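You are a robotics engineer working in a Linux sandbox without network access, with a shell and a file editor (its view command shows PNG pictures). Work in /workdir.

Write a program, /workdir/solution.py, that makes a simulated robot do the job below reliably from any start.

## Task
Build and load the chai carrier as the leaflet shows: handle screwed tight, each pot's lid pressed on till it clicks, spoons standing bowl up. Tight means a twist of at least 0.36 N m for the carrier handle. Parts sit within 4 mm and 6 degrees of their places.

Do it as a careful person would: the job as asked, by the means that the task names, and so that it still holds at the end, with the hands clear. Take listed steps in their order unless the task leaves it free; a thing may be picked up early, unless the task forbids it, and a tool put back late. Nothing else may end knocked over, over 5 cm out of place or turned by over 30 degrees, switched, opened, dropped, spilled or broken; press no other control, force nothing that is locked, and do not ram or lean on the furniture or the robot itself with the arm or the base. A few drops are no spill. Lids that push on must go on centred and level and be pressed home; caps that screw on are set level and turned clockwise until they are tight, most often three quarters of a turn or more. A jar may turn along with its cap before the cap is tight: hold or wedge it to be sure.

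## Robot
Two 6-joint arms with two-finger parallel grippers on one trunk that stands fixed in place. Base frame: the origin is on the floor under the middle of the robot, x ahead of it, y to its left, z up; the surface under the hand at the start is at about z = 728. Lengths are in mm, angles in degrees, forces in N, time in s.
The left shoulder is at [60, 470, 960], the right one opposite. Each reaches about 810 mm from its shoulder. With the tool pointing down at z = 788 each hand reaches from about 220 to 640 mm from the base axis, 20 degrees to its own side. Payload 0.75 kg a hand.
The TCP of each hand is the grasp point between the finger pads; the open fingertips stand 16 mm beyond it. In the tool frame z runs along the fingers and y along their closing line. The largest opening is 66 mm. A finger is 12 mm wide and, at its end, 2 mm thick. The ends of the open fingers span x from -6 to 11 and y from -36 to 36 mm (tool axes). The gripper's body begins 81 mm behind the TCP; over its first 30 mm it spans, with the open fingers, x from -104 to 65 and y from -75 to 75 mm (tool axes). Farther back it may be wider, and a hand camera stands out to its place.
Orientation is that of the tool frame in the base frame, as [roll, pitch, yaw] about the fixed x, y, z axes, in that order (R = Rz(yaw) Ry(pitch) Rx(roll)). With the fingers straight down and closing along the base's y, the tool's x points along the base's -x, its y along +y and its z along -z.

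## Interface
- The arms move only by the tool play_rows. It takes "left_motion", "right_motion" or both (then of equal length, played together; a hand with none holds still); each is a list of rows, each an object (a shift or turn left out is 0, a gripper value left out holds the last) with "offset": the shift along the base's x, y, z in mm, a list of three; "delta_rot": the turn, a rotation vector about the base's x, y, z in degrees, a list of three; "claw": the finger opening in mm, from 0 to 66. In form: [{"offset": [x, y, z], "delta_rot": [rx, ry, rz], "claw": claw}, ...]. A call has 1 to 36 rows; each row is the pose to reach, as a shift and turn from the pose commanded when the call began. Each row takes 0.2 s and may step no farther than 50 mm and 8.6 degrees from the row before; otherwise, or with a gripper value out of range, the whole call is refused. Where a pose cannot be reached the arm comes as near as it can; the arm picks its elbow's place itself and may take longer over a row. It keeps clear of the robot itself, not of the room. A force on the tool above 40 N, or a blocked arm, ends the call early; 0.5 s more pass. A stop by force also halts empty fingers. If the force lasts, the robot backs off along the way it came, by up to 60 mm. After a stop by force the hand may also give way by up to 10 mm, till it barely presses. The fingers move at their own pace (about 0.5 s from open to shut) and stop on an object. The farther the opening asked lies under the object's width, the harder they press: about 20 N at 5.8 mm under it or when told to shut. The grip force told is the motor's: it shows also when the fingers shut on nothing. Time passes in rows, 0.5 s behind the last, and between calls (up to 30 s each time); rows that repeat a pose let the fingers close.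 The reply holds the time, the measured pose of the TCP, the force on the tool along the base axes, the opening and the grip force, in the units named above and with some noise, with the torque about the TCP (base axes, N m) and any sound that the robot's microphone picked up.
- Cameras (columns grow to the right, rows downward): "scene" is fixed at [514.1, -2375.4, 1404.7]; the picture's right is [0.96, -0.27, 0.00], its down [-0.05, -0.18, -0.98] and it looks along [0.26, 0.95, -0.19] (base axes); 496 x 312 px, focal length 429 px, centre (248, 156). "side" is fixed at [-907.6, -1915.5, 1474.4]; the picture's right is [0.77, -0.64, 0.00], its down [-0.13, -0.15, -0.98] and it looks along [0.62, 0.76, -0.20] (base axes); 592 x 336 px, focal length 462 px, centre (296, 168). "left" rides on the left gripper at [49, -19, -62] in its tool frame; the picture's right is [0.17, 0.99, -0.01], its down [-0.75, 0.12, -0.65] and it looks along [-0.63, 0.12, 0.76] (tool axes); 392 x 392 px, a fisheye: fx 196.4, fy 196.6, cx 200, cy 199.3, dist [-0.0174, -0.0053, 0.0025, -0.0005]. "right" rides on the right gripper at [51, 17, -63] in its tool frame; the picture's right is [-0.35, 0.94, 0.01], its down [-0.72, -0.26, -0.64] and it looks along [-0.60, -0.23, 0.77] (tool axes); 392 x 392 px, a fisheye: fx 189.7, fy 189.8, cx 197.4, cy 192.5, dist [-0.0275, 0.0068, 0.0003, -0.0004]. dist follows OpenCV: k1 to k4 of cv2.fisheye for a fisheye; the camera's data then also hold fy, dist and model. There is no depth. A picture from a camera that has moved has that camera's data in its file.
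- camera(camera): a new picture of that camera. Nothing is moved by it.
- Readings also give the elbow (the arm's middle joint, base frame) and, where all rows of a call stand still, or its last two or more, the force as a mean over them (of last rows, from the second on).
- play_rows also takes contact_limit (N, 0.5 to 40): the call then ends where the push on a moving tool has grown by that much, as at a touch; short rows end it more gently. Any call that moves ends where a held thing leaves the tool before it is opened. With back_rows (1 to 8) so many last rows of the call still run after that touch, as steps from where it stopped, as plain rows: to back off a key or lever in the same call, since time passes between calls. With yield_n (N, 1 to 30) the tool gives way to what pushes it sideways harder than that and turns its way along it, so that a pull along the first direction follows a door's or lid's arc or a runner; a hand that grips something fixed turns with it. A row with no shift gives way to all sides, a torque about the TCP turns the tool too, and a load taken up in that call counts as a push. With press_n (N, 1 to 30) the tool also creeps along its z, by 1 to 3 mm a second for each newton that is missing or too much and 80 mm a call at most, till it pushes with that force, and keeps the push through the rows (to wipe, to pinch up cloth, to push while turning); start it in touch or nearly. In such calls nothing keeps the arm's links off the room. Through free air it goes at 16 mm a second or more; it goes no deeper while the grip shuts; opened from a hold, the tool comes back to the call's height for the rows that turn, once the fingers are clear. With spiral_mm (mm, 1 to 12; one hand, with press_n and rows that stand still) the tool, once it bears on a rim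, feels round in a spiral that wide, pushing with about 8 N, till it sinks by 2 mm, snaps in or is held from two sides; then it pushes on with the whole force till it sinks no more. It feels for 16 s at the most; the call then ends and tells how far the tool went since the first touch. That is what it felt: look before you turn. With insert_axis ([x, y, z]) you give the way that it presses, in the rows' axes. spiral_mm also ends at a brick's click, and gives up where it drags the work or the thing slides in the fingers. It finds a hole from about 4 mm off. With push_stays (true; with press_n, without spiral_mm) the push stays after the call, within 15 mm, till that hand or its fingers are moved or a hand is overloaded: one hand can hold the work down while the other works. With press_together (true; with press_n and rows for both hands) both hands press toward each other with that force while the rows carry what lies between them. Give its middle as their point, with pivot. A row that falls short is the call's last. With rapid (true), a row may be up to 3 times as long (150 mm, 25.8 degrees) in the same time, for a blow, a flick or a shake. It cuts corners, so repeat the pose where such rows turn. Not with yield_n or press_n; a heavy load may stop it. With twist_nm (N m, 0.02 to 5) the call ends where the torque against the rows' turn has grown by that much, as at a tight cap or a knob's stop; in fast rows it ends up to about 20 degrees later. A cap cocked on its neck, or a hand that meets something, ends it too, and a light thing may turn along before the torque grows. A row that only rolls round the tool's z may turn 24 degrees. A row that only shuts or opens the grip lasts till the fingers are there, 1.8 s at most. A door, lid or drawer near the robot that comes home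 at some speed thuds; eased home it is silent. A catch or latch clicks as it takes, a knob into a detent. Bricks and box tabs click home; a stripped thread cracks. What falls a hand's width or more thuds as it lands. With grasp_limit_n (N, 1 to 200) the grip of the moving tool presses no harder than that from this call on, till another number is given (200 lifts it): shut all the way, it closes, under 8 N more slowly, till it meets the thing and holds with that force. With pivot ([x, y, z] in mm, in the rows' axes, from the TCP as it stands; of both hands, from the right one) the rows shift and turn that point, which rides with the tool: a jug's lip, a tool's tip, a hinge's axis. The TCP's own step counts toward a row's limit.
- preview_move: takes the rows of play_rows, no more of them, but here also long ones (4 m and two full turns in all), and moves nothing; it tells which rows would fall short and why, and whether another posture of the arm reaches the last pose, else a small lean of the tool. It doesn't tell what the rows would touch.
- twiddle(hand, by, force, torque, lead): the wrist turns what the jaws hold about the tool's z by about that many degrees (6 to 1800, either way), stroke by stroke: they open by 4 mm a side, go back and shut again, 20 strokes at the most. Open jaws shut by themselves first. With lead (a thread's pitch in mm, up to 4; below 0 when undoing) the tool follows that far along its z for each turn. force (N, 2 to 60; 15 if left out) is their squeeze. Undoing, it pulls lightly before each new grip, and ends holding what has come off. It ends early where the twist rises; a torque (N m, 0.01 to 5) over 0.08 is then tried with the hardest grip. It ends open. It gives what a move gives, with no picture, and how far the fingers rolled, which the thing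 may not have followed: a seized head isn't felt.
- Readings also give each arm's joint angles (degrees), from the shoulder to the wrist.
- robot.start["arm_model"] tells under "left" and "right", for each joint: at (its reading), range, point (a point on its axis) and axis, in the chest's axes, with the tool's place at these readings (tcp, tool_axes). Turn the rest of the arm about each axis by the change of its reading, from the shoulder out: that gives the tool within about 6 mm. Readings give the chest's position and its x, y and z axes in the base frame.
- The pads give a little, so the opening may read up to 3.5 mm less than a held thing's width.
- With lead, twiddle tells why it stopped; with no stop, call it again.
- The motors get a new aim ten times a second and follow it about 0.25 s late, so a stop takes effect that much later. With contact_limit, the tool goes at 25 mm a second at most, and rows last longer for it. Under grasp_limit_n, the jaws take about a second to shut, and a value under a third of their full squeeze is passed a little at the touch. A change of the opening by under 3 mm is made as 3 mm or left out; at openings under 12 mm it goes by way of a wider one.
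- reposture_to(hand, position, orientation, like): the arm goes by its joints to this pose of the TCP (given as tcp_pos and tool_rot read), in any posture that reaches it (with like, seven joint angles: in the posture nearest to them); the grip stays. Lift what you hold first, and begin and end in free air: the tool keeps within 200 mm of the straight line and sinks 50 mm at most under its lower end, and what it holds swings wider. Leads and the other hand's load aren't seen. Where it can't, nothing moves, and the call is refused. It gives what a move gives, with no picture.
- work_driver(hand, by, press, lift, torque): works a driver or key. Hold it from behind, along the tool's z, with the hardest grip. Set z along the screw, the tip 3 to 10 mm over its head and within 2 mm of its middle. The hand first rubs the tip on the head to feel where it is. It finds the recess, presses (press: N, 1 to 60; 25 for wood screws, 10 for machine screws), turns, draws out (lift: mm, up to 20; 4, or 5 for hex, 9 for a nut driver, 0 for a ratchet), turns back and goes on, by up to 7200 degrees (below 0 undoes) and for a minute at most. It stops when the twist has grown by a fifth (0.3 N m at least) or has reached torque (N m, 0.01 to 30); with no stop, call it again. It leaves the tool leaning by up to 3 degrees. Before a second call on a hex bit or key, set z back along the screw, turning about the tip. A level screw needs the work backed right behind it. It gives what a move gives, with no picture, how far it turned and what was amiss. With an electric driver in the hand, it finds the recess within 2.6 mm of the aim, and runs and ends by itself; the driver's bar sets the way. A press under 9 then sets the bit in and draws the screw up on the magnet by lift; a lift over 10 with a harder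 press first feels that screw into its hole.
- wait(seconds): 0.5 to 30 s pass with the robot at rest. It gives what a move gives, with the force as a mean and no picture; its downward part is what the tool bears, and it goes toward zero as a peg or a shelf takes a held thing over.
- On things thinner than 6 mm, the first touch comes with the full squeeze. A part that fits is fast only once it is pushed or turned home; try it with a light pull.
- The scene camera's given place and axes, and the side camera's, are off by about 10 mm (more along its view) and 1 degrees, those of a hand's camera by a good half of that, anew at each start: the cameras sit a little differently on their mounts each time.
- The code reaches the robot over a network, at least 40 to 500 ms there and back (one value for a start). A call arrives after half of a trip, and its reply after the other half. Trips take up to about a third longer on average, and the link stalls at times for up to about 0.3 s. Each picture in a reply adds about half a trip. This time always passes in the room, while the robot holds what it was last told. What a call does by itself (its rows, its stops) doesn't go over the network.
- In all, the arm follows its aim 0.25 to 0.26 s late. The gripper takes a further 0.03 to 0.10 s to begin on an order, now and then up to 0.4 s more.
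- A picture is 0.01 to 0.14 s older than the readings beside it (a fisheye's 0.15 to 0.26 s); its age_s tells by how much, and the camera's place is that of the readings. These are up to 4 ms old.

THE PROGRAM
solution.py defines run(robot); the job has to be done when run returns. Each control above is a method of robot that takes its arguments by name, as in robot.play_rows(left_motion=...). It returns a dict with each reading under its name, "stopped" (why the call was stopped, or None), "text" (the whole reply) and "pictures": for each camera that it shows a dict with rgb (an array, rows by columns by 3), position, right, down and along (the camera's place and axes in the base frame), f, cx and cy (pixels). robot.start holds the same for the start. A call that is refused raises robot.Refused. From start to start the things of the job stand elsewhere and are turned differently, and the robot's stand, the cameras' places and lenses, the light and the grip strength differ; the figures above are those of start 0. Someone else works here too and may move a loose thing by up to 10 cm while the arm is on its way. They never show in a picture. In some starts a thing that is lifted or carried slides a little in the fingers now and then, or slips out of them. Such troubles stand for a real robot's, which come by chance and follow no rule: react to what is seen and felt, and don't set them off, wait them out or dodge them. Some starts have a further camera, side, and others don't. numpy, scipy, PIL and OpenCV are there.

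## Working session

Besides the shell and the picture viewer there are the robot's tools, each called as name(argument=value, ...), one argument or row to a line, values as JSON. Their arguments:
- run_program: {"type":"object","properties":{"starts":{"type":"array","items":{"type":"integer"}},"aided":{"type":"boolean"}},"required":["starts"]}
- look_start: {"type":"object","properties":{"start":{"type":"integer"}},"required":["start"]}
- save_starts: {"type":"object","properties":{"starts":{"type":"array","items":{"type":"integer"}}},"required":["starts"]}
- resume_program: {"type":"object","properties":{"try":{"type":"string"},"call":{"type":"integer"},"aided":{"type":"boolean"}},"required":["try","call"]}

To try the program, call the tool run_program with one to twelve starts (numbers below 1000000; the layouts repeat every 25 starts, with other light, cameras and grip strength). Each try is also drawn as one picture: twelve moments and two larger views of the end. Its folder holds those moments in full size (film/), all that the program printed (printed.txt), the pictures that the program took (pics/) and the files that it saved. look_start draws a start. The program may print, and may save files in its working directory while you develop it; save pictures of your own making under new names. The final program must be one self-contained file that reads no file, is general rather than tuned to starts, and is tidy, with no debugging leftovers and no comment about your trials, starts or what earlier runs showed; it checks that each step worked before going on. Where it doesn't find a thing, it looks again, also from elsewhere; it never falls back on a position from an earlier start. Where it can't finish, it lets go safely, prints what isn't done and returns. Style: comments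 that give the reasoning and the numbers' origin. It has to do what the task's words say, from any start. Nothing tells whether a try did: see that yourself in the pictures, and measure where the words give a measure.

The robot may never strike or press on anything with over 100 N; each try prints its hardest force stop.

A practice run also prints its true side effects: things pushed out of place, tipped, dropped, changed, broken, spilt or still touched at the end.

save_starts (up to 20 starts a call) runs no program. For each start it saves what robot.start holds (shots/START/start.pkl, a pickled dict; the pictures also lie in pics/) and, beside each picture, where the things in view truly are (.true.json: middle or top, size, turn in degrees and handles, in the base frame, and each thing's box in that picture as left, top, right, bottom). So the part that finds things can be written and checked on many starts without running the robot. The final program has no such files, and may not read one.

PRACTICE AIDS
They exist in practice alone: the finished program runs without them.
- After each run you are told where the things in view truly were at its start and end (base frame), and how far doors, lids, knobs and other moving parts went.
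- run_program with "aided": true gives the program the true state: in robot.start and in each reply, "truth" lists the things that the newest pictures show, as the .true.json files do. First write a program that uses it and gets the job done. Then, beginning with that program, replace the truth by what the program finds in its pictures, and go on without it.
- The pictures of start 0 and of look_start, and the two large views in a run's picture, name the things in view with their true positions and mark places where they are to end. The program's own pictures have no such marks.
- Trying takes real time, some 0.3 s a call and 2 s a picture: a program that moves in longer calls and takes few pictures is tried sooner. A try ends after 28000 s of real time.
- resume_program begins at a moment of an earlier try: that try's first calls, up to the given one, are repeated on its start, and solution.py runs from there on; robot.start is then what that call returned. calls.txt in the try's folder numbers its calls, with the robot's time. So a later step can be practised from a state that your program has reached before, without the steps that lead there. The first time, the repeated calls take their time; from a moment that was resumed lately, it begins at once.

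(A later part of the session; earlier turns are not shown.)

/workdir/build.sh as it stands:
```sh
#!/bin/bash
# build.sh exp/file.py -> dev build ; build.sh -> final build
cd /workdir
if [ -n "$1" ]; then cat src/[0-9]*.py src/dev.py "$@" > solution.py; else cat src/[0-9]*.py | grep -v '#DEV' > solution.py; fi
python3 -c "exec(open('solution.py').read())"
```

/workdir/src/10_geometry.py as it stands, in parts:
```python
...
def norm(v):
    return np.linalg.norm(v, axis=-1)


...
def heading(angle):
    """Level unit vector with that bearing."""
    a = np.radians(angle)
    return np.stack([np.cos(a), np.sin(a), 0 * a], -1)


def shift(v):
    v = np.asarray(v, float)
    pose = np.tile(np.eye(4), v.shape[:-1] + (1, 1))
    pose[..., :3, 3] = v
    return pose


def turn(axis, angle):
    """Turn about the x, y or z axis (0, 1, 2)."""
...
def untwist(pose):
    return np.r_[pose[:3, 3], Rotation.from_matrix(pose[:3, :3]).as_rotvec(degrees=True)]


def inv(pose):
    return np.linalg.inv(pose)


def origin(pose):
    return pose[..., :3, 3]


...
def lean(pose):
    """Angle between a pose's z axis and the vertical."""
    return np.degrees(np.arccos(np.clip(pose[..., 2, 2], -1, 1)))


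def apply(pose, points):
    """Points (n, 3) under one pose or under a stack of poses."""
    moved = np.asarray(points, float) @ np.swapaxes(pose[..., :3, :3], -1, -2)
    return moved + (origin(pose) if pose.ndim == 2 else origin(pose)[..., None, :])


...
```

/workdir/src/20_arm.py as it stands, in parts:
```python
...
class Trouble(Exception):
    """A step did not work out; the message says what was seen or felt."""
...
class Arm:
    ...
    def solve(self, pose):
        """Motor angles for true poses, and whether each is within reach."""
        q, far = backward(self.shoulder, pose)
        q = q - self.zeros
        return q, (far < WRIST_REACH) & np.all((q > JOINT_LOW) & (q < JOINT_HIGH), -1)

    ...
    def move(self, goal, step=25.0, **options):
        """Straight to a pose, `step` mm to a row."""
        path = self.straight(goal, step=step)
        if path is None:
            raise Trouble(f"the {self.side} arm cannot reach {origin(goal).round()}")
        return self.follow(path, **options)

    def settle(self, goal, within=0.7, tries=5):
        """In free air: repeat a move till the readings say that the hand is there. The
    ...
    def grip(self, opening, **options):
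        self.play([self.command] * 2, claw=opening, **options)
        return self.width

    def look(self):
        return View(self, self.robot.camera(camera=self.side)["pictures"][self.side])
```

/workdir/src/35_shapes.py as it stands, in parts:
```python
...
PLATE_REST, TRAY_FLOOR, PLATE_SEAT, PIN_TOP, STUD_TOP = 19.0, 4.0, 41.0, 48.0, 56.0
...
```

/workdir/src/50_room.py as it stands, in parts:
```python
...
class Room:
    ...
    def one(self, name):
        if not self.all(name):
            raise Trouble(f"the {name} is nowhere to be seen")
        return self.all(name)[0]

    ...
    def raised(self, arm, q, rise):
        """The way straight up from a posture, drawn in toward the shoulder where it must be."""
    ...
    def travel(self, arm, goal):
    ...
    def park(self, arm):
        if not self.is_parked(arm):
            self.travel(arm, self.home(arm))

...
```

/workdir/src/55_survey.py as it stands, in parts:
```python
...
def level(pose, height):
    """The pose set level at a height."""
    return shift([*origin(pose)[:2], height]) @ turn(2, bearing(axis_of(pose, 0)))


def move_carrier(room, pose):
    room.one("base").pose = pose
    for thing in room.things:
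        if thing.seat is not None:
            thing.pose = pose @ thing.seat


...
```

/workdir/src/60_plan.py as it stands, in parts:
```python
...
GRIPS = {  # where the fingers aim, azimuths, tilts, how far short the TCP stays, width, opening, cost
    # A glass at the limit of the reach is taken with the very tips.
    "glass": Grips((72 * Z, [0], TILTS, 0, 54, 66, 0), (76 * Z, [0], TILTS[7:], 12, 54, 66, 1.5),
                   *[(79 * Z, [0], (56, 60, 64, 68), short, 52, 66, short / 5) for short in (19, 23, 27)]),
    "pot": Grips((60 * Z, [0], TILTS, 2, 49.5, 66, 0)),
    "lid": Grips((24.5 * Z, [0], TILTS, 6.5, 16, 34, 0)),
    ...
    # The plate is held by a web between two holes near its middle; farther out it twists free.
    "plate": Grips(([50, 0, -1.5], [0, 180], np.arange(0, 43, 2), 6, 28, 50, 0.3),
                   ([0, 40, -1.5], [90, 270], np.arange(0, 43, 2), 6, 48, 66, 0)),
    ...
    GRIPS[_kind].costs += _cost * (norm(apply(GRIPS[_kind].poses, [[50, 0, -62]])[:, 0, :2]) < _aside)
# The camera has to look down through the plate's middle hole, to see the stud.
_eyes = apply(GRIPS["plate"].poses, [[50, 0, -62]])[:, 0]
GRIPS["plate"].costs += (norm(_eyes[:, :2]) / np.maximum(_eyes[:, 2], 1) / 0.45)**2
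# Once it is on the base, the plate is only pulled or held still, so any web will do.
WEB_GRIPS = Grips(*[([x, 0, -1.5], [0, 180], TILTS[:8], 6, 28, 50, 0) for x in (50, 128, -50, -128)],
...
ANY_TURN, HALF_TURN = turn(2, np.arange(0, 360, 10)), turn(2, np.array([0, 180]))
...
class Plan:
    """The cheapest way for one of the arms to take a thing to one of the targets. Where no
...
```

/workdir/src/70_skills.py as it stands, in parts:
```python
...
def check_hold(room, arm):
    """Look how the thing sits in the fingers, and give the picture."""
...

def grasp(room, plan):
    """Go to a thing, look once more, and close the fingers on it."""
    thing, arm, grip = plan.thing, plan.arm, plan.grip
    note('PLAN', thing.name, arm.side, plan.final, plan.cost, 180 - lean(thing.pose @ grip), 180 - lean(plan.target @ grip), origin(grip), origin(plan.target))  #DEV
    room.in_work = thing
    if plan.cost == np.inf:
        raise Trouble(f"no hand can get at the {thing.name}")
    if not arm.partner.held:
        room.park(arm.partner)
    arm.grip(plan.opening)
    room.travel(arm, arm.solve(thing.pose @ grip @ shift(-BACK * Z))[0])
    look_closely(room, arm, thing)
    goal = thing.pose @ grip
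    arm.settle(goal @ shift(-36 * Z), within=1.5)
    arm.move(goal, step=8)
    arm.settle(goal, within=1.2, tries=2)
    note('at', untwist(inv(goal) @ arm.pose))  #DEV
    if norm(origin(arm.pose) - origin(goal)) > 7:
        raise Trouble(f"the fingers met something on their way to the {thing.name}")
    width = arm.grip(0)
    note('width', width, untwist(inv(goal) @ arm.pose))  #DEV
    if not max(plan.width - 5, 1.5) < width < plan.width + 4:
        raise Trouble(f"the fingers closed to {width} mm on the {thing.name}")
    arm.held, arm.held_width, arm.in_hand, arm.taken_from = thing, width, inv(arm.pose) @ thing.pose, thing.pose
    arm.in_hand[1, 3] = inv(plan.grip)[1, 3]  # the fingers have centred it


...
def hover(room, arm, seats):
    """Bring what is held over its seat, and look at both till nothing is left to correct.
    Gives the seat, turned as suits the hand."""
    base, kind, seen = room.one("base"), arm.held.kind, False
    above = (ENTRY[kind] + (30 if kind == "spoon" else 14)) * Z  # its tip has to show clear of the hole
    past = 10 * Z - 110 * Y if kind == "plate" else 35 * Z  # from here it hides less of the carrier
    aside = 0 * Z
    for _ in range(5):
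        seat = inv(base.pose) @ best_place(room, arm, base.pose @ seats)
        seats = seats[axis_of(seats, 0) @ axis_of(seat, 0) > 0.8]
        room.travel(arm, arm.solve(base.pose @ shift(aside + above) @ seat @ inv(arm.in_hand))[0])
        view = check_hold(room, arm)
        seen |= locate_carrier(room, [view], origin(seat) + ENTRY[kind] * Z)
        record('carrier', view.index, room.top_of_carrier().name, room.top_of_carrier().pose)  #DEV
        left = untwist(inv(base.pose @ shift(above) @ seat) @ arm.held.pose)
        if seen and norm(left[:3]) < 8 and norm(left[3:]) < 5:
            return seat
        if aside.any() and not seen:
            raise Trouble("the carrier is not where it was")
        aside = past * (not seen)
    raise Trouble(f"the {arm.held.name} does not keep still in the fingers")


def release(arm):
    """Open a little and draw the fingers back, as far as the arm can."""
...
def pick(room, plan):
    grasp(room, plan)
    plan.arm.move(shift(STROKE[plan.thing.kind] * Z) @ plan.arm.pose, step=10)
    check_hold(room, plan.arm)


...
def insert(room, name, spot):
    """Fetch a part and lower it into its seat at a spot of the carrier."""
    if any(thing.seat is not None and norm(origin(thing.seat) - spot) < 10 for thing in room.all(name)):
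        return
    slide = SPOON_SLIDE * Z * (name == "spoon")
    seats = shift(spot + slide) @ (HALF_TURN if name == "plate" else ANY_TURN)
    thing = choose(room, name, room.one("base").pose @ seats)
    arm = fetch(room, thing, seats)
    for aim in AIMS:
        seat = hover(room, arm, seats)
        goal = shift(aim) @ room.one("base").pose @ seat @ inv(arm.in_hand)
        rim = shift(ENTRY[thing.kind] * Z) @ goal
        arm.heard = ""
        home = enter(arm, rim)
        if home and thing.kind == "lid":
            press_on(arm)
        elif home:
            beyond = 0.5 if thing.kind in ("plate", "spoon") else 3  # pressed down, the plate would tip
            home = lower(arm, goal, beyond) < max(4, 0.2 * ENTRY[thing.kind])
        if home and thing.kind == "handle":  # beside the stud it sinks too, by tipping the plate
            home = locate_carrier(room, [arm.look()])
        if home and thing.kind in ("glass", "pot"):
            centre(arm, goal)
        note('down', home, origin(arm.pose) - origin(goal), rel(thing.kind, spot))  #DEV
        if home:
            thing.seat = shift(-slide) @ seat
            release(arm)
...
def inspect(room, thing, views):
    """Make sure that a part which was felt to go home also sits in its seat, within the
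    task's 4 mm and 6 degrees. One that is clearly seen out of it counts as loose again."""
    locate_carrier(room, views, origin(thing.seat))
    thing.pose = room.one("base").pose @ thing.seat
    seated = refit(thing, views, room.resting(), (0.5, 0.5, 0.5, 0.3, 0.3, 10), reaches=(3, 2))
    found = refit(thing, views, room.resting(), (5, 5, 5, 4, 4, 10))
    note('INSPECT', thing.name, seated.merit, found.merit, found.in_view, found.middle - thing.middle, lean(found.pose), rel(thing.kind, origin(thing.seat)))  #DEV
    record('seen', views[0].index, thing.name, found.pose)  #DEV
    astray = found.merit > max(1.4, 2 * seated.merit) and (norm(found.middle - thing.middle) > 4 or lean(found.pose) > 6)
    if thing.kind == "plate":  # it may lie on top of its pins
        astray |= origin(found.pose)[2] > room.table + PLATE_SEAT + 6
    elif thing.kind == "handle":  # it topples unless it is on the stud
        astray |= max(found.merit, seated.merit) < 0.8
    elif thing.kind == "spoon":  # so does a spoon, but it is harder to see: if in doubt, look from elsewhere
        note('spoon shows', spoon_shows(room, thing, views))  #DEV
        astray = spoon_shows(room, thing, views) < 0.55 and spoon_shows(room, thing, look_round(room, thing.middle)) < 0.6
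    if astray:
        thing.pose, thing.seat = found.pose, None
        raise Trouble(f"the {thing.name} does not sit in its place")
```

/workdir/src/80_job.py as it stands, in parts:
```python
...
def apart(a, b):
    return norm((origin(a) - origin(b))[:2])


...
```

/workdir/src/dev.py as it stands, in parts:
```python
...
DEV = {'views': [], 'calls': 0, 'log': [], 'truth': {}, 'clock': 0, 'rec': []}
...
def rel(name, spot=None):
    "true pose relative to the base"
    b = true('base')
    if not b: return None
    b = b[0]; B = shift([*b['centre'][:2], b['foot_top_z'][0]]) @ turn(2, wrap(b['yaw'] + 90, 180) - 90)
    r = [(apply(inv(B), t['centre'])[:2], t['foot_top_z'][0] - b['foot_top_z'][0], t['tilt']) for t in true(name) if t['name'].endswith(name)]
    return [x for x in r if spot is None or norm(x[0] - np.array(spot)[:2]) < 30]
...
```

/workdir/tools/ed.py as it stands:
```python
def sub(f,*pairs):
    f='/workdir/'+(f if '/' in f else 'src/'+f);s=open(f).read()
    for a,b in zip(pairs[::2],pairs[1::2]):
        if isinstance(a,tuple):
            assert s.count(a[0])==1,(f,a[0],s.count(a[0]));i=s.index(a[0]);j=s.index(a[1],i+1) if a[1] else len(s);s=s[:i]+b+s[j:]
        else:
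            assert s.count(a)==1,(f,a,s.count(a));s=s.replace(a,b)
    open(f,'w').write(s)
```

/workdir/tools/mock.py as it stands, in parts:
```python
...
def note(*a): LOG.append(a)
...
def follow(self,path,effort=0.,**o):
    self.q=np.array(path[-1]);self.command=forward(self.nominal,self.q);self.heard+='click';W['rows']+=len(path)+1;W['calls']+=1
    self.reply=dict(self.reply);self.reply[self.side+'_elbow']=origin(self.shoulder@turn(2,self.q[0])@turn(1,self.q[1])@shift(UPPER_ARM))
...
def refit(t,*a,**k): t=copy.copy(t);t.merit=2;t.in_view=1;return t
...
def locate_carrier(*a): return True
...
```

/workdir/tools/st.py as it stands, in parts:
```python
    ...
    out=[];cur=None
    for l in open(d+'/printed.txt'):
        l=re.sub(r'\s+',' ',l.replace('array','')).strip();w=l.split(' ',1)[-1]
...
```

```bash
cd /workdir && cat src/80_job.py
```

```text
# --------------------------------------------------------------------------------------
# The job.
# --------------------------------------------------------------------------------------
CARRIER_BODY = box((-165, 165), (-77, 77), (0, PLATE_SEAT))
LOADED_CARRIER = np.vstack([SHAPES["base"].spheres, rod(40 * Z, 150 * Z, 6, 10), spheres(ring(174 * Z, 32, 16)[:, :3], 9)]
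                           + [rod(hole + 30 * Z, hole + 75 * Z, 29, 15) for hole in BIG_HOLES]
                           + [rod(hole + 40 * Z, hole + 115 * Z, 12, 10) for hole in SPOON_HOLES])


def apart(a, b):
    return norm((origin(a) - origin(b))[:2])


def straight_way(start, goal, step):
    return np.array([between(start, goal, part) for part in np.linspace(0, 1, int(apart(start, goal) / step) + 2)])


def tow_way(room, goal):
    """Poses by which the carrier slides to about the goal, keeping as far as it can from
    what stands beside its way, and the least gap. Found stage by stage on a lattice."""
    line = straight_way(room.one("base").pose, goal, 8)
    side, yaw = combos(np.arange(-60, 61, 4), np.arange(-22.5, 23, 1.5))
    poses = line[:, None] @ shift(np.outer(side, X)) @ turn(2, yaw)
    others = room.obstacles(room.carrier() + room.all("rest"))
    gaps = np.array([clearance(row, [CARRIER_BODY], others) for row in poses])
    costs = np.exp(-gaps / 4) + 0.01 * ((side / 30)**2 + (yaw / 10)**2)

    def excess(arm, points, reach):
        return np.maximum(norm((points - origin(arm.shoulder))[..., :2]) - reach, 0)

    # In the end, one hand has to stand upright over the stud, and one that reaches the spoons
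    # has to get round behind the handle. The reaches follow from the arm's links.
    ends, spoons = poses[-1], room.one("block").middle
    costs[-1] = 4 * costs[-1] + 0.1 * np.min([excess(arm, origin(ends), 555) for arm in room.arms], 0) + 0.02 * np.min(
        [excess(arm, spoons, 740) + excess(arm, origin(ends @ shift([-150 * arm.sign, 58, 0])), 530) for arm in room.arms], 0)
    steps = cdist(*[np.c_[side / 4, yaw / 1.5]] * 2)
    steps = np.where(steps < 1.5, 0.004 * steps, np.inf)
    total, came = np.where((side == 0) & (yaw == 0), 0, np.inf), []
    for cost in costs[1:]:
        came.append((total + steps).argmin(1))
        total = (total + steps).min(1) + cost
    way = [total.argmin()]
    for before in came[::-1]:
        way.insert(0, before[way[0]])
    return poses[np.arange(len(way)), way], gaps[np.arange(len(way)), way].min()


def slide_carrier(room, arm, way, hand):
    """Take the hand along with the carrier, keeping its pose in the carrier's axes."""
    q, ok = arm.solve(way @ hand)
    if not ok.all():
        raise Trouble("the carrier's way is out of reach")
    arm.follow(q[1:])
    arm.follow([2 * q[-1] - arm.q])  # the soft arm lags under the drag: go on by as much
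    note('towed', untwist(inv(arm.true_pose(q[-1])) @ arm.pose), tsay('base'), tsay('handle'))  #DEV
    arm.follow([arm.q])
    move_carrier(room, level(arm.pose @ inv(hand), room.table))


def rest_spots(room, stations, spots=None):
    """Where the plate's rest may go, on the given spots or anywhere free, and what will be in
    the way there once the loaded carrier is at the stations."""
    rest = room.one("rest")
    later = np.vstack([room.obstacles(room.carrier() + [rest])]
                      + [spheres(apply(pose, LOADED_CARRIER[:, :3]), LOADED_CARRIER[:, 3]) for pose in stations])
    if spots is None:
        spots = free_spots(room, rest, later, 4)
    return (spots[:, None] @ HALF_TURN).reshape(-1, 4, 4), later


def move_rest(room, stations, spots=None):
    spots, later = rest_spots(room, stations, spots)
    plan = Plan(room, room.one("rest"), spots, later=later)
    pick(room, plan)
    put_down(room, plan.arm, plan.target)


def bring_near(room):
    """The base stands too far off for an upright hand, so it takes the place of the rest: one
    hand holds the rest up while the other pulls the carrier by its plate."""
    base, plate = room.one("base"), room.one("plate")
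    if not room.homes:
        room.wanted["rest"] = 1
        take_stock(room, [view for arm in room.arms for view in room.look_at(arm, room.centre)], patch(room.centre, 200))
        room.homes = {name: level(room.one(name).pose, room.table) for name in ("rest", "base")}
    near, far = room.homes["rest"], room.homes["base"]
    # Nearer than x = 358, a hand would not fit between the carrier and the robot's deck.
    goal = between(near, far, max(358 - origin(near)[0], 0) / (origin(far) - origin(near))[0])
    rest, (way, gap) = room.one("rest"), tow_way(room, goal)
    note('tow gap', gap)  #DEV
    if apart(way[0], way[-1]) < 25:
        return
    spots, later = rest_spots(room, way[-1:])
    others = room.obstacles(room.carrier() + [rest])
    lift, tow = min(((Plan(room, rest, spots, [arm], later),
                      Plan(room, plate, way[-1:] @ plate.seat, [arm.partner], others, grips=WEB_GRIPS))
                     for arm in room.arms), key=lambda plans: plans[0].cost + plans[1].cost)
    pick(room, lift)
    room.park(lift.arm)
    grasp(room, tow)
    slide_carrier(room, tow.arm, way, inv(way[0]) @ tow.arm.pose)
    release(tow.arm)
    if not locate_carrier(room, [tow.arm.look()]) or apart(base.pose, way[-1]) > 25:
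        raise Trouble("the carrier has not come along")
    room.park(tow.arm)
    spots, later = rest_spots(room, [base.pose])
    put_down(room, lift.arm, best_place(room, lift.arm, np.vstack([spots, [lift.target]]), later))


def pushing_hands(plate, best):
    """Poses of the shut fingers in touch with the plate's near edge: at the best spot along
    it, or else at those where the load leaves most room."""
    hands = Grips(*[([x, -84, -11], np.arange(20, 161, 10), TILTS[1:9], 16, 0, 0, abs(x - best) / 15)
                    for x in (best, 0, -85, 85)])
    for _ in range(4):
        gaps = clearance(hands.poses, finger_pieces(0), rod([-120, -74, -2], [120, -74, -2], 0, 2))
        hands.poses = shift(np.outer(gaps, Y)) @ hands.poses
    hands.poses = inv(plate.seat) @ shift(PLATE_SEAT * Z) @ hands.poses  # the plate may lie either way round
    return hands


def push_toward(room, home):
    """Push the carrier on by 80 mm at most, along a line through its middle. A line that passes
    beside the middle steers it, as if its friction acted 130 mm out."""
    base, plate = room.one("base"), room.one("plate")
    x, y, _, _, _, yaw = untwist(inv(base.pose) @ home)
    slant = np.clip(x / y, -0.35, 0.35)  # more, and the fingers would slide along the edge
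    way = base.pose @ shift(np.outer(np.linspace(-12, min(y - 4, 80), 12), [slant, 1, 0]))
    hands = pushing_hands(plate, -74 * slant + np.clip(130**2 * np.radians(yaw) / max(y, 100), -25, 25))
    plan = Plan(room, plate, way[-1:] @ plate.seat, later=room.obstacles(room.carrier()), grips=hands)
    note('PUSH', plan.arm.side, plan.cost, x, y, yaw, 180 - lean(plan.grip), bearing(axis_of(plan.grip)), origin(plan.grip))  #DEV
    if plan.cost == np.inf:
        raise Trouble("no hand can get at the carrier's edge")
    arm, hand = plan.arm, plate.seat @ plan.grip
    room.park(arm.partner)
    arm.grip(0)
    room.travel(arm, arm.solve(shift(30 * Z) @ way[0] @ hand)[0])
    arm.settle(way[0] @ hand, within=2.5, tries=2)
    slide_carrier(room, arm, way, hand)
    arm.move(base.pose @ shift([0, -25, 25]) @ hand, step=10)
    find_carrier(room)


def put_back(room):
    """Push the carrier home, since a grip on the handle might work it loose; then bring the
    rest home. The task allows 50 mm, of which half is left for errors."""
    base, rest, homes = room.one("base"), room.one("rest"), room.homes
    for _ in range(6):
        if apply(inv(base.pose), origin(homes["base"]))[1] < 18:
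            break
        way = straight_way(base.pose, homes["base"], 40)
        if clearance(way, [CARRIER_BODY], rest.spheres()).min() < 0:
            move_rest(room, [*(way @ shift(12 * X)), *(way @ shift(-12 * X)), base.pose @ shift(-50 * Y)])
        push_toward(room, homes["base"])
    if apart(base.pose, homes["base"]) > 40:
        raise Trouble("the carrier has not got back to its place")
    if apart(rest.pose, homes["rest"]) > 30:
        spots = homes["rest"] @ shift(box((0, -15, 15), (0, -15, 15), [0]))
        gaps = clearance(spots, rest.shape.pieces, room.obstacles([rest]))
        move_rest(room, [base.pose], spots[:1] if gaps[0] > 20 else spots[gaps >= min(gaps.max(), 6)])


# The task asks for 0.36 N m. The wrist's own friction reads as 0.1 more, and a margin is added.
TIGHT = 0.62
PITCH = 1.25  # an M8 thread


def turn_bar(arm):
    """One stroke clockwise, a call at a time since a thread comes tight within a few degrees.
    Gives the twist at its end."""
    arm.follow([arm.q], effort=pushing(arm, -3 * Z))
    twist_felt = 0.0
    while twist_felt < TIGHT and arm.q[5] < 156:
        arm.play([arm.command @ turn(2, min(16 if twist_felt < 0.2 else 2.5, 160 - arm.q[5]))])
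        twist_felt = arm.reply[arm.side + "_torque"][2]
        if twist_felt > .17: note('twist', arm.q[5], *feel(arm), tsay('handle'), tsay('base'))  #DEV
    arm.follow([arm.q - 0.5 * np.eye(6)[5]])
    return twist_felt


def on_bar(arm, handle):
    """The upright grip on the handle's bar that leaves the wrist most room to turn it."""
    grips = [frame(apply(handle.pose, (BAR_HEIGHT + 2) * Z), -Z, way * axis_of(handle.pose, 0)) for way in (1, -1)]
    q, ok = arm.solve(np.array(grips))
    return grips[np.where(ok & (q[:, 5] > -160), q[:, 5], np.inf).argmin()]


def stand_handle(room, handle, height, along):
    """Note how high the handle stands on the stud, and which way its bar points."""
    base = room.one("base")
    handle.seat = shift(height * Z) @ turn(2, bearing(along) - bearing(axis_of(base.pose, 0)))
    handle.pose = base.pose @ handle.seat


def find_bar(room, arm, handle):
    """Look how the handle stands on the stud; it may have turned any way."""
    views, height = [arm.look()], origin(handle.seat)[2]
    found = max((refit(Thing("handle", handle.pose @ turn(2, yaw)), views, slack=(5, 5, 3, 1, 1, 12))
                 for yaw in range(0, 180, 9)), key=lambda found: found.merit)
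    note('bar', found.merit, apply(inv(room.one("base").pose), origin(found.pose)), bearing(axis_of(found.pose, 0)), tsay('handle'))  #DEV
    record('seen', views[0].index, 'handle', found.pose)  #DEV
    if found.merit < 1:
        if height > PLATE_SEAT:  # it has not been turned yet, so it may have toppled
            handle.seat, room.in_work = None, handle
        raise Trouble("the handle is not seen on the stud")
    stand_handle(room, handle, height, axis_of(found.pose, 0))
    handle.pose = found.pose


def screw_on_handle(room):
    """One hand holds the carrier by its plate while the other turns the bar from above."""
    insert(room, "handle", THREAD_START * Z)
    handle, plate = room.one("handle"), room.one("plate")
    arm = room.nearest_arm(handle.middle)
    holder = arm.partner
    room.fixtures.append(rod(apply(handle.pose, 270 * Z), apply(handle.pose, 370 * Z), 130, 30))  # the turning hand
    plan = Plan(room, plate, plate.pose[None], [holder], grips=WEB_GRIPS)
    room.fixtures.pop()
    grasp(room, plan)
    arm.grip(44)
    room.travel(arm, arm.solve(shift(BACK * Z) @ on_bar(arm, handle))[0])
    find_bar(room, arm, handle)
    goal = on_bar(arm, handle)
    room.travel(arm, arm.solve(shift(BACK * Z) @ goal)[0])
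    for _ in range(14):  # half a turn each; the thread is about four turns long
        arm.move(goal, step=10)
        arm.settle(goal, within=1.2, tries=2)
        if not 13 < arm.grip(0) < 23:
            raise Trouble("the fingers missed the handle's bar")
        begin = arm.q[5]
        tight = turn_bar(arm) >= TIGHT
        note('stroke', arm.q[5], origin(arm.pose) - origin(goal), *feel(arm), tsay('handle'), tsay('base'))  #DEV
        goal = goal @ turn(2, arm.q[5] - begin) @ shift((arm.q[5] - begin) / 360 * PITCH * Z)
        stand_handle(room, handle, PLATE_SEAT, axis_of(goal, 0))
        arm.grip(44)
        arm.move(shift(32 * Z) @ goal, step=12)
        if tight:
            break
        arm.follow(np.linspace(arm.q, arm.q - 180 * np.eye(6)[5], 24))
        goal = goal @ turn(2, 180)
    release(holder)
    move_carrier(room, plate.pose @ inv(plate.seat))
    if not tight:
        raise Trouble("the handle turns but does not come tight")


# The leaflet's steps. Far holes are filled before near ones, which would be in the hand's way.
POTS = (("white", 40), ("green", -40))
STEPS = [
    ("the sleeve on the stud", insert, "sleeve", TRAY_FLOOR * Z),
    ("the ring plate on the base", insert, "plate", PLATE_SEAT * Z),
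    ("the carrier within reach", bring_near),
    ("the handle screwed on tight", screw_on_handle),
    *[(f"glass {i + 1} in its hole", insert, "glass", spot)
      for i, spot in enumerate(box((50, -50, -128), (40, -40), [TRAY_FLOOR]))],
    *[(f"the {colour} pot in its hole", insert, colour + " pot", [128, y, TRAY_FLOOR]) for colour, y in POTS],
    *[(f"the {colour} lid pressed on", insert, colour + " lid", [128, y, 66]) for colour, y in POTS],
    *[(f"the {which} spoon in its hole", insert, "spoon", [0, y, SPOON_SEAT]) for which, y in (("far", 58), ("near", -58))],
    ("the carrier and the plate's rest back in their places", put_back),
]
```

```bash
cd /workdir && grep -H "!!MOVED" runs/*/printed.txt | awk -F'hands' '{split($2,a,/[][, ]+/); if (a[2]>150 && a[3]>150) print $0}' | sed 's/runs\///; s/\/printed.txt//' | cut -c1-150 | awk -F: '!s[$1]++' | head -50
```

```text
030_start1:[746/13] !!MOVED carrier base [380.0, -28.0, 757.0] [499.0, -28.0, 757.0] 0 hands [529, 156]
038_start6:[190/58] !!MOVED carrier handle [434.0, -95.0, 834.0] [453.0, -204.0, 751.0] 86 hands [669, 312]
038_start9:[790/119] !!MOVED green pot lid [553.0, -129.0, 868.0] [560.0, -124.0, 736.0] 0 hands [630, 152]
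039_start7:[185/65] !!MOVED plate rest [315.0, -79.0, 728.0] [276.0, -74.0, 728.0] 0 hands [562, 208]
```

```bash
cd /workdir/tools && cat > e.py <<'E'
from ed import *
sub('70_skills.py',
'''        if seen and norm(left[:3]) < 8 and norm(left[3:]) < 5:
''','''        if seen and norm(left[:3]) < 8 + droop and norm(left[3:]) < 5 + droop:
''',
'''    aside = 0 * Z
    for _ in range(5):
''','''    droop = 4 * (kind == "plate")  # in a weak grip it sags anew each time that it is levelled
    aside = 0 * Z
    for _ in range(5):
''',
'''    seats = shift(spot + slide) @ (HALF_TURN if name == "plate" else ANY_TURN)
''','''    seats = shift(spot + slide) @ ANY_TURN
''',
'''            beyond = 0.5 if thing.kind in ("plate", "spoon") else 3  # pressed down, the plate would tip
''','''            beyond = 0.5 if thing.kind == "spoon" else 3
''',
'''    if thing.kind == "plate":  # it may lie on top of its pins
        astray |= origin(found.pose)[2] > room.table + PLATE_SEAT + 6
    elif thing.kind == "handle":''','''    if thing.kind == "handle":''')
sub('80_job.py',
'''def straight_way(''','''def sink_plate(room, arm, target):
    """Lower the plate over the stud and then the pins. Where it lands on them it is stirred,
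    aimed 5 mm deeper, which makes some 2 N. A harder push tips it in the fingers while the
    hand sinks on, so only the camera can tell how far it has got."""
    plate = arm.held
    hand = inv(level(plate.pose, origin(plate.pose)[2])) @ arm.pose  # a droop is left as it is
    arm.settle(shift(32 * Z) @ target @ hand, within=0.6)
    circles = [shift(radius * heading(np.arange(0, 361, 40))) for radius in (1, 1.6, 2.2, 3)]
    turns = [turn(2, angle * np.array([0.5, 1, 0, -0.5, -1])) for angle in (0.6, 1.2, 2)]
    for top, stirs in ((STUD_TOP, circles), (PIN_TOP, turns)):
        landed = top + 3 - PLATE_SEAT  # the plate is 3 mm thick
        goal = shift((landed - 5) * Z) @ target
        for stir in (*stirs, None):
            arm.move(shift(-1.5 * Z) @ goal @ hand, step=2.5)
            check_hold(room, arm)
            note('SINK', landed, (origin(arm.pose) - origin(target @ hand)), untwist(inv(target) @ plate.pose), rel('ring plate'))  #DEV
            if (origin(plate.pose) - origin(target))[2] < landed - 2:
                break
            if stir is None or lean(plate.pose) > 12:
                arm.move(shift(36 * Z) @ target @ hand, step=5)
                raise Trouble("the plate does not go over the stud and the pins")
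            arm.follow(arm.solve(goal @ stir @ hand)[0])
    arm.move(target @ hand, step=2.5)


def fit_plate(room):
    """The held plate hides much of the base, so the empty hand goes there first to measure it."""
    base, plate = room.one("base"), room.one("plate")
    seats = shift(PLATE_SEAT * Z) @ HALF_TURN
    plan = Plan(room, plate, base.pose @ seats)
    arm, views = plan.arm, []
    get_ready(room, plan)
    for rise in (85, 35):
        room.travel(arm, room.raised(arm, arm.solve(plan.target @ plan.grip)[0], rise)[-1])
        views.append(arm.look())
    if not locate_carrier(room, views, STUD_TOP * Z):
        raise Trouble("the base is not where it was")
    measured = base.pose
    pick(room, plan)
    seat = hover(room, arm, seats)
    if apart(base.pose, measured) > 12:
        raise Trouble("the base has been moved")
    move_carrier(room, measured)
    sink_plate(room, arm, measured @ seat)
    release(arm)
    plate.pose = measured @ seat
    found = refit(plate, [arm.look()], slack=(6, 6, 6, 4, 4, 4), reaches=(10, 8, 6, 4, 3, 2))
    plate.pose, off = found.pose, untwist(inv(plate.pose) @ found.pose)
    note('INSPECT plate', found.merit, off, rel('ring plate'))  #DEV
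    if found.merit < 1 or abs(off[2]) > 4.5 or norm(off[3:5]) > 2.5:  # on one pin it would lean by 3 degrees
        raise Trouble("the plate does not lie flat on the sleeve")
    plate.seat = seat
    move_carrier(room, level(plate.pose @ inv(seat), origin(measured)[2]))


def straight_way(''',
'''("the ring plate on the base", insert, "plate", PLATE_SEAT * Z)''','''("the ring plate on the base", fit_plate)''')
sub('70_skills.py',
'''def grasp(room, plan):
    """Go to a thing, look once more, and close the fingers on it."""
''','''def get_ready(room, plan):
    room.in_work = plan.thing
    if plan.cost == np.inf:
        raise Trouble(f"no hand can get at the {plan.thing.name}")
    if not plan.arm.partner.held:
        room.park(plan.arm.partner)
    plan.arm.grip(plan.opening)


def grasp(room, plan):
    """Go to a thing, look once more, and close the fingers on it."""
''',
'''    room.in_work = thing
    if plan.cost == np.inf:
        raise Trouble(f"no hand can get at the {thing.name}")
    if not arm.partner.held:
        room.park(arm.partner)
    arm.grip(plan.opening)
''','''    get_ready(room, plan)
''')
sub('60_plan.py',
'''np.arange(0, 43, 2), 6, 28, 50, 0.3),''','''np.arange(0, 43, 2), 6, 28, 50, 2.5),''',
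'''# The camera has to look down through the plate's middle hole, to see the stud.
_eyes = apply(GRIPS["plate"].poses, [[50, 0, -62]])[:, 0]
GRIPS["plate"].costs += (norm(_eyes[:, :2]) / np.maximum(_eyes[:, 2], 1) / 0.45)**2
''','''# Nor does one that skims the plate tell well how that hangs.
GRIPS["plate"].costs += (50 / np.maximum(apply(GRIPS["plate"].poses, [[50, 0, -62]])[:, 0, 2], 1))**2
''')
E
python3 e.py; cd ..; cat > exp/p2.py <<'E'
DEV['last']=2
E
./build.sh exp/p2.py; cat tools/mock.py
```

```text
exec(open('/workdir/tools/off.py').read())
LOG=[];W={'w':0,'turn':0}
def note(*a): LOG.append(a)
def play(self,commands,claw=None,**o):
    self.command=commands[-1];q=self.aim()
    if len(commands)==1: W['turn']+=q[5]-self.q[5];self.q=self.q.copy();self.q[5]=q[5]
    if claw is not None: self.width=W['w'] if claw==0 else min(claw,66)
    self.reply=dict(self.reply);self.reply[self.side+'_torque']=[0,0,.7*(W['turn']>1480)];W['rows']+=len(commands);W['calls']+=1
def follow(self,path,effort=0.,**o):
    self.q=np.array(path[-1]);self.command=forward(self.nominal,self.q);self.heard+='click';W['rows']+=len(path)+1;W['calls']+=1
    self.reply=dict(self.reply);self.reply[self.side+'_elbow']=origin(self.shoulder@turn(2,self.q[0])@turn(1,self.q[1])@shift(UPPER_ARM))
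class V0: index=0
Arm.play=play;Arm.follow=follow;Arm.look=lambda s:V0();Arm.fix_command=lambda s:None
def refit(t,*a,**k): t=copy.copy(t);t.merit=2;t.in_view=1;return t
def check_hold(room,arm): arm.held.pose=arm.pose@arm.in_hand;return V0()
def locate_carrier(*a): return True
def inspect(room,t,v): t.pose=room.one('base').pose@t.seat;W['w']=17
def search(name,*a,**k): return [Thing('rest',W['rest'])]
def find_bar(room,arm,h): stand_handle(room,h,46,heading(np.random.uniform(0,180)))
def find_carrier(room): look_round(room,room.one('base').middle,(0,))
def press_on(arm): pass
def take_stock(room,*a): room.things.append(Thing('rest',W['rest']))
_grasp=grasp
def grasp(room,plan): W['w']=plan.width;_grasp(room,plan);W['w']=17
def load_room(d):
    room=rd(d,'room');room.failed=[];room.homes={};room.wanted=dict(STOCK);room.floor=room.table;room.fixtures.append(DECK)
    for t in room.things: t.shape=SHAPES[t.kind];t.seat=None
    for a in room.arms: a.partner=room.arms[a is room.arms[0]];a.heard='';a.extra_trail=np.zeros((2,6));a.effort=0
    if not room.all('sleeve'): room.things.append(Thing('sleeve',shift([*[t for t in truth(20) if 'sleeve' in t['name']][0]['centre'][:2],room.table])))
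    room.ground=ConvexHull(np.vstack([apply(t.pose,t.shape.corners)[:,:2] for t in room.things if t.name in STOCK])).equations
    W.update(rest=shift(-19*Z)@room.one('plate').pose,turn=0,rows=0,calls=0)
    if d.endswith('t21'): W['rest']=W['rest']@turn(2,18)
    return room
if __name__=='__main__':
  sel=eval(sys.argv[2]) if len(sys.argv)>2 else range(25)
  for d in [surveys()[i] for i in sel][int(sys.argv[1])::2]:
    room=load_room(d);t0=time.time();LOG.clear();out=''
    class R: Refused=KeyError
    for what,step,*args in STEPS:
        for tries in range(3):
            try: step(room,*args);room.failed=[];break
            except Trouble as e:
                if not out: dump(f'/tmp/fail{d.split("start")[1]}.pkl',room)
                out+=f'[{what[:14]}: {e} @'+'>'.join(f.name for f in traceback.extract_tb(e.__traceback__)[2:])+'] '
                room.failed += [arm.pose for arm in room.arms if not room.is_parked(arm)];clear_hands(room)
        else: out+='FAIL';break
    P=[l for l in LOG if l[0]=='PLAN']
    print(d.split('start')[1],f"cpu{time.time()-t0:.0f} sim{W['rows']*.2+W['calls']*.8:.0f}",*[f"{l[1].split()[-1][:2]}{l[2][0]}{l[5]:.0f}/{l[6]:.0f}{'' if l[3] else '>'}:{l[4]:.1f}" for l in P if not l[3] or l[4]>4],*[f'gap{l[1]:.0f}' for l in LOG if l[0]=='tow gap'],*[f'push{l[1][0]}{l[2]:.1f}' for l in LOG if l[0]=='PUSH'],out,flush=True)
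```

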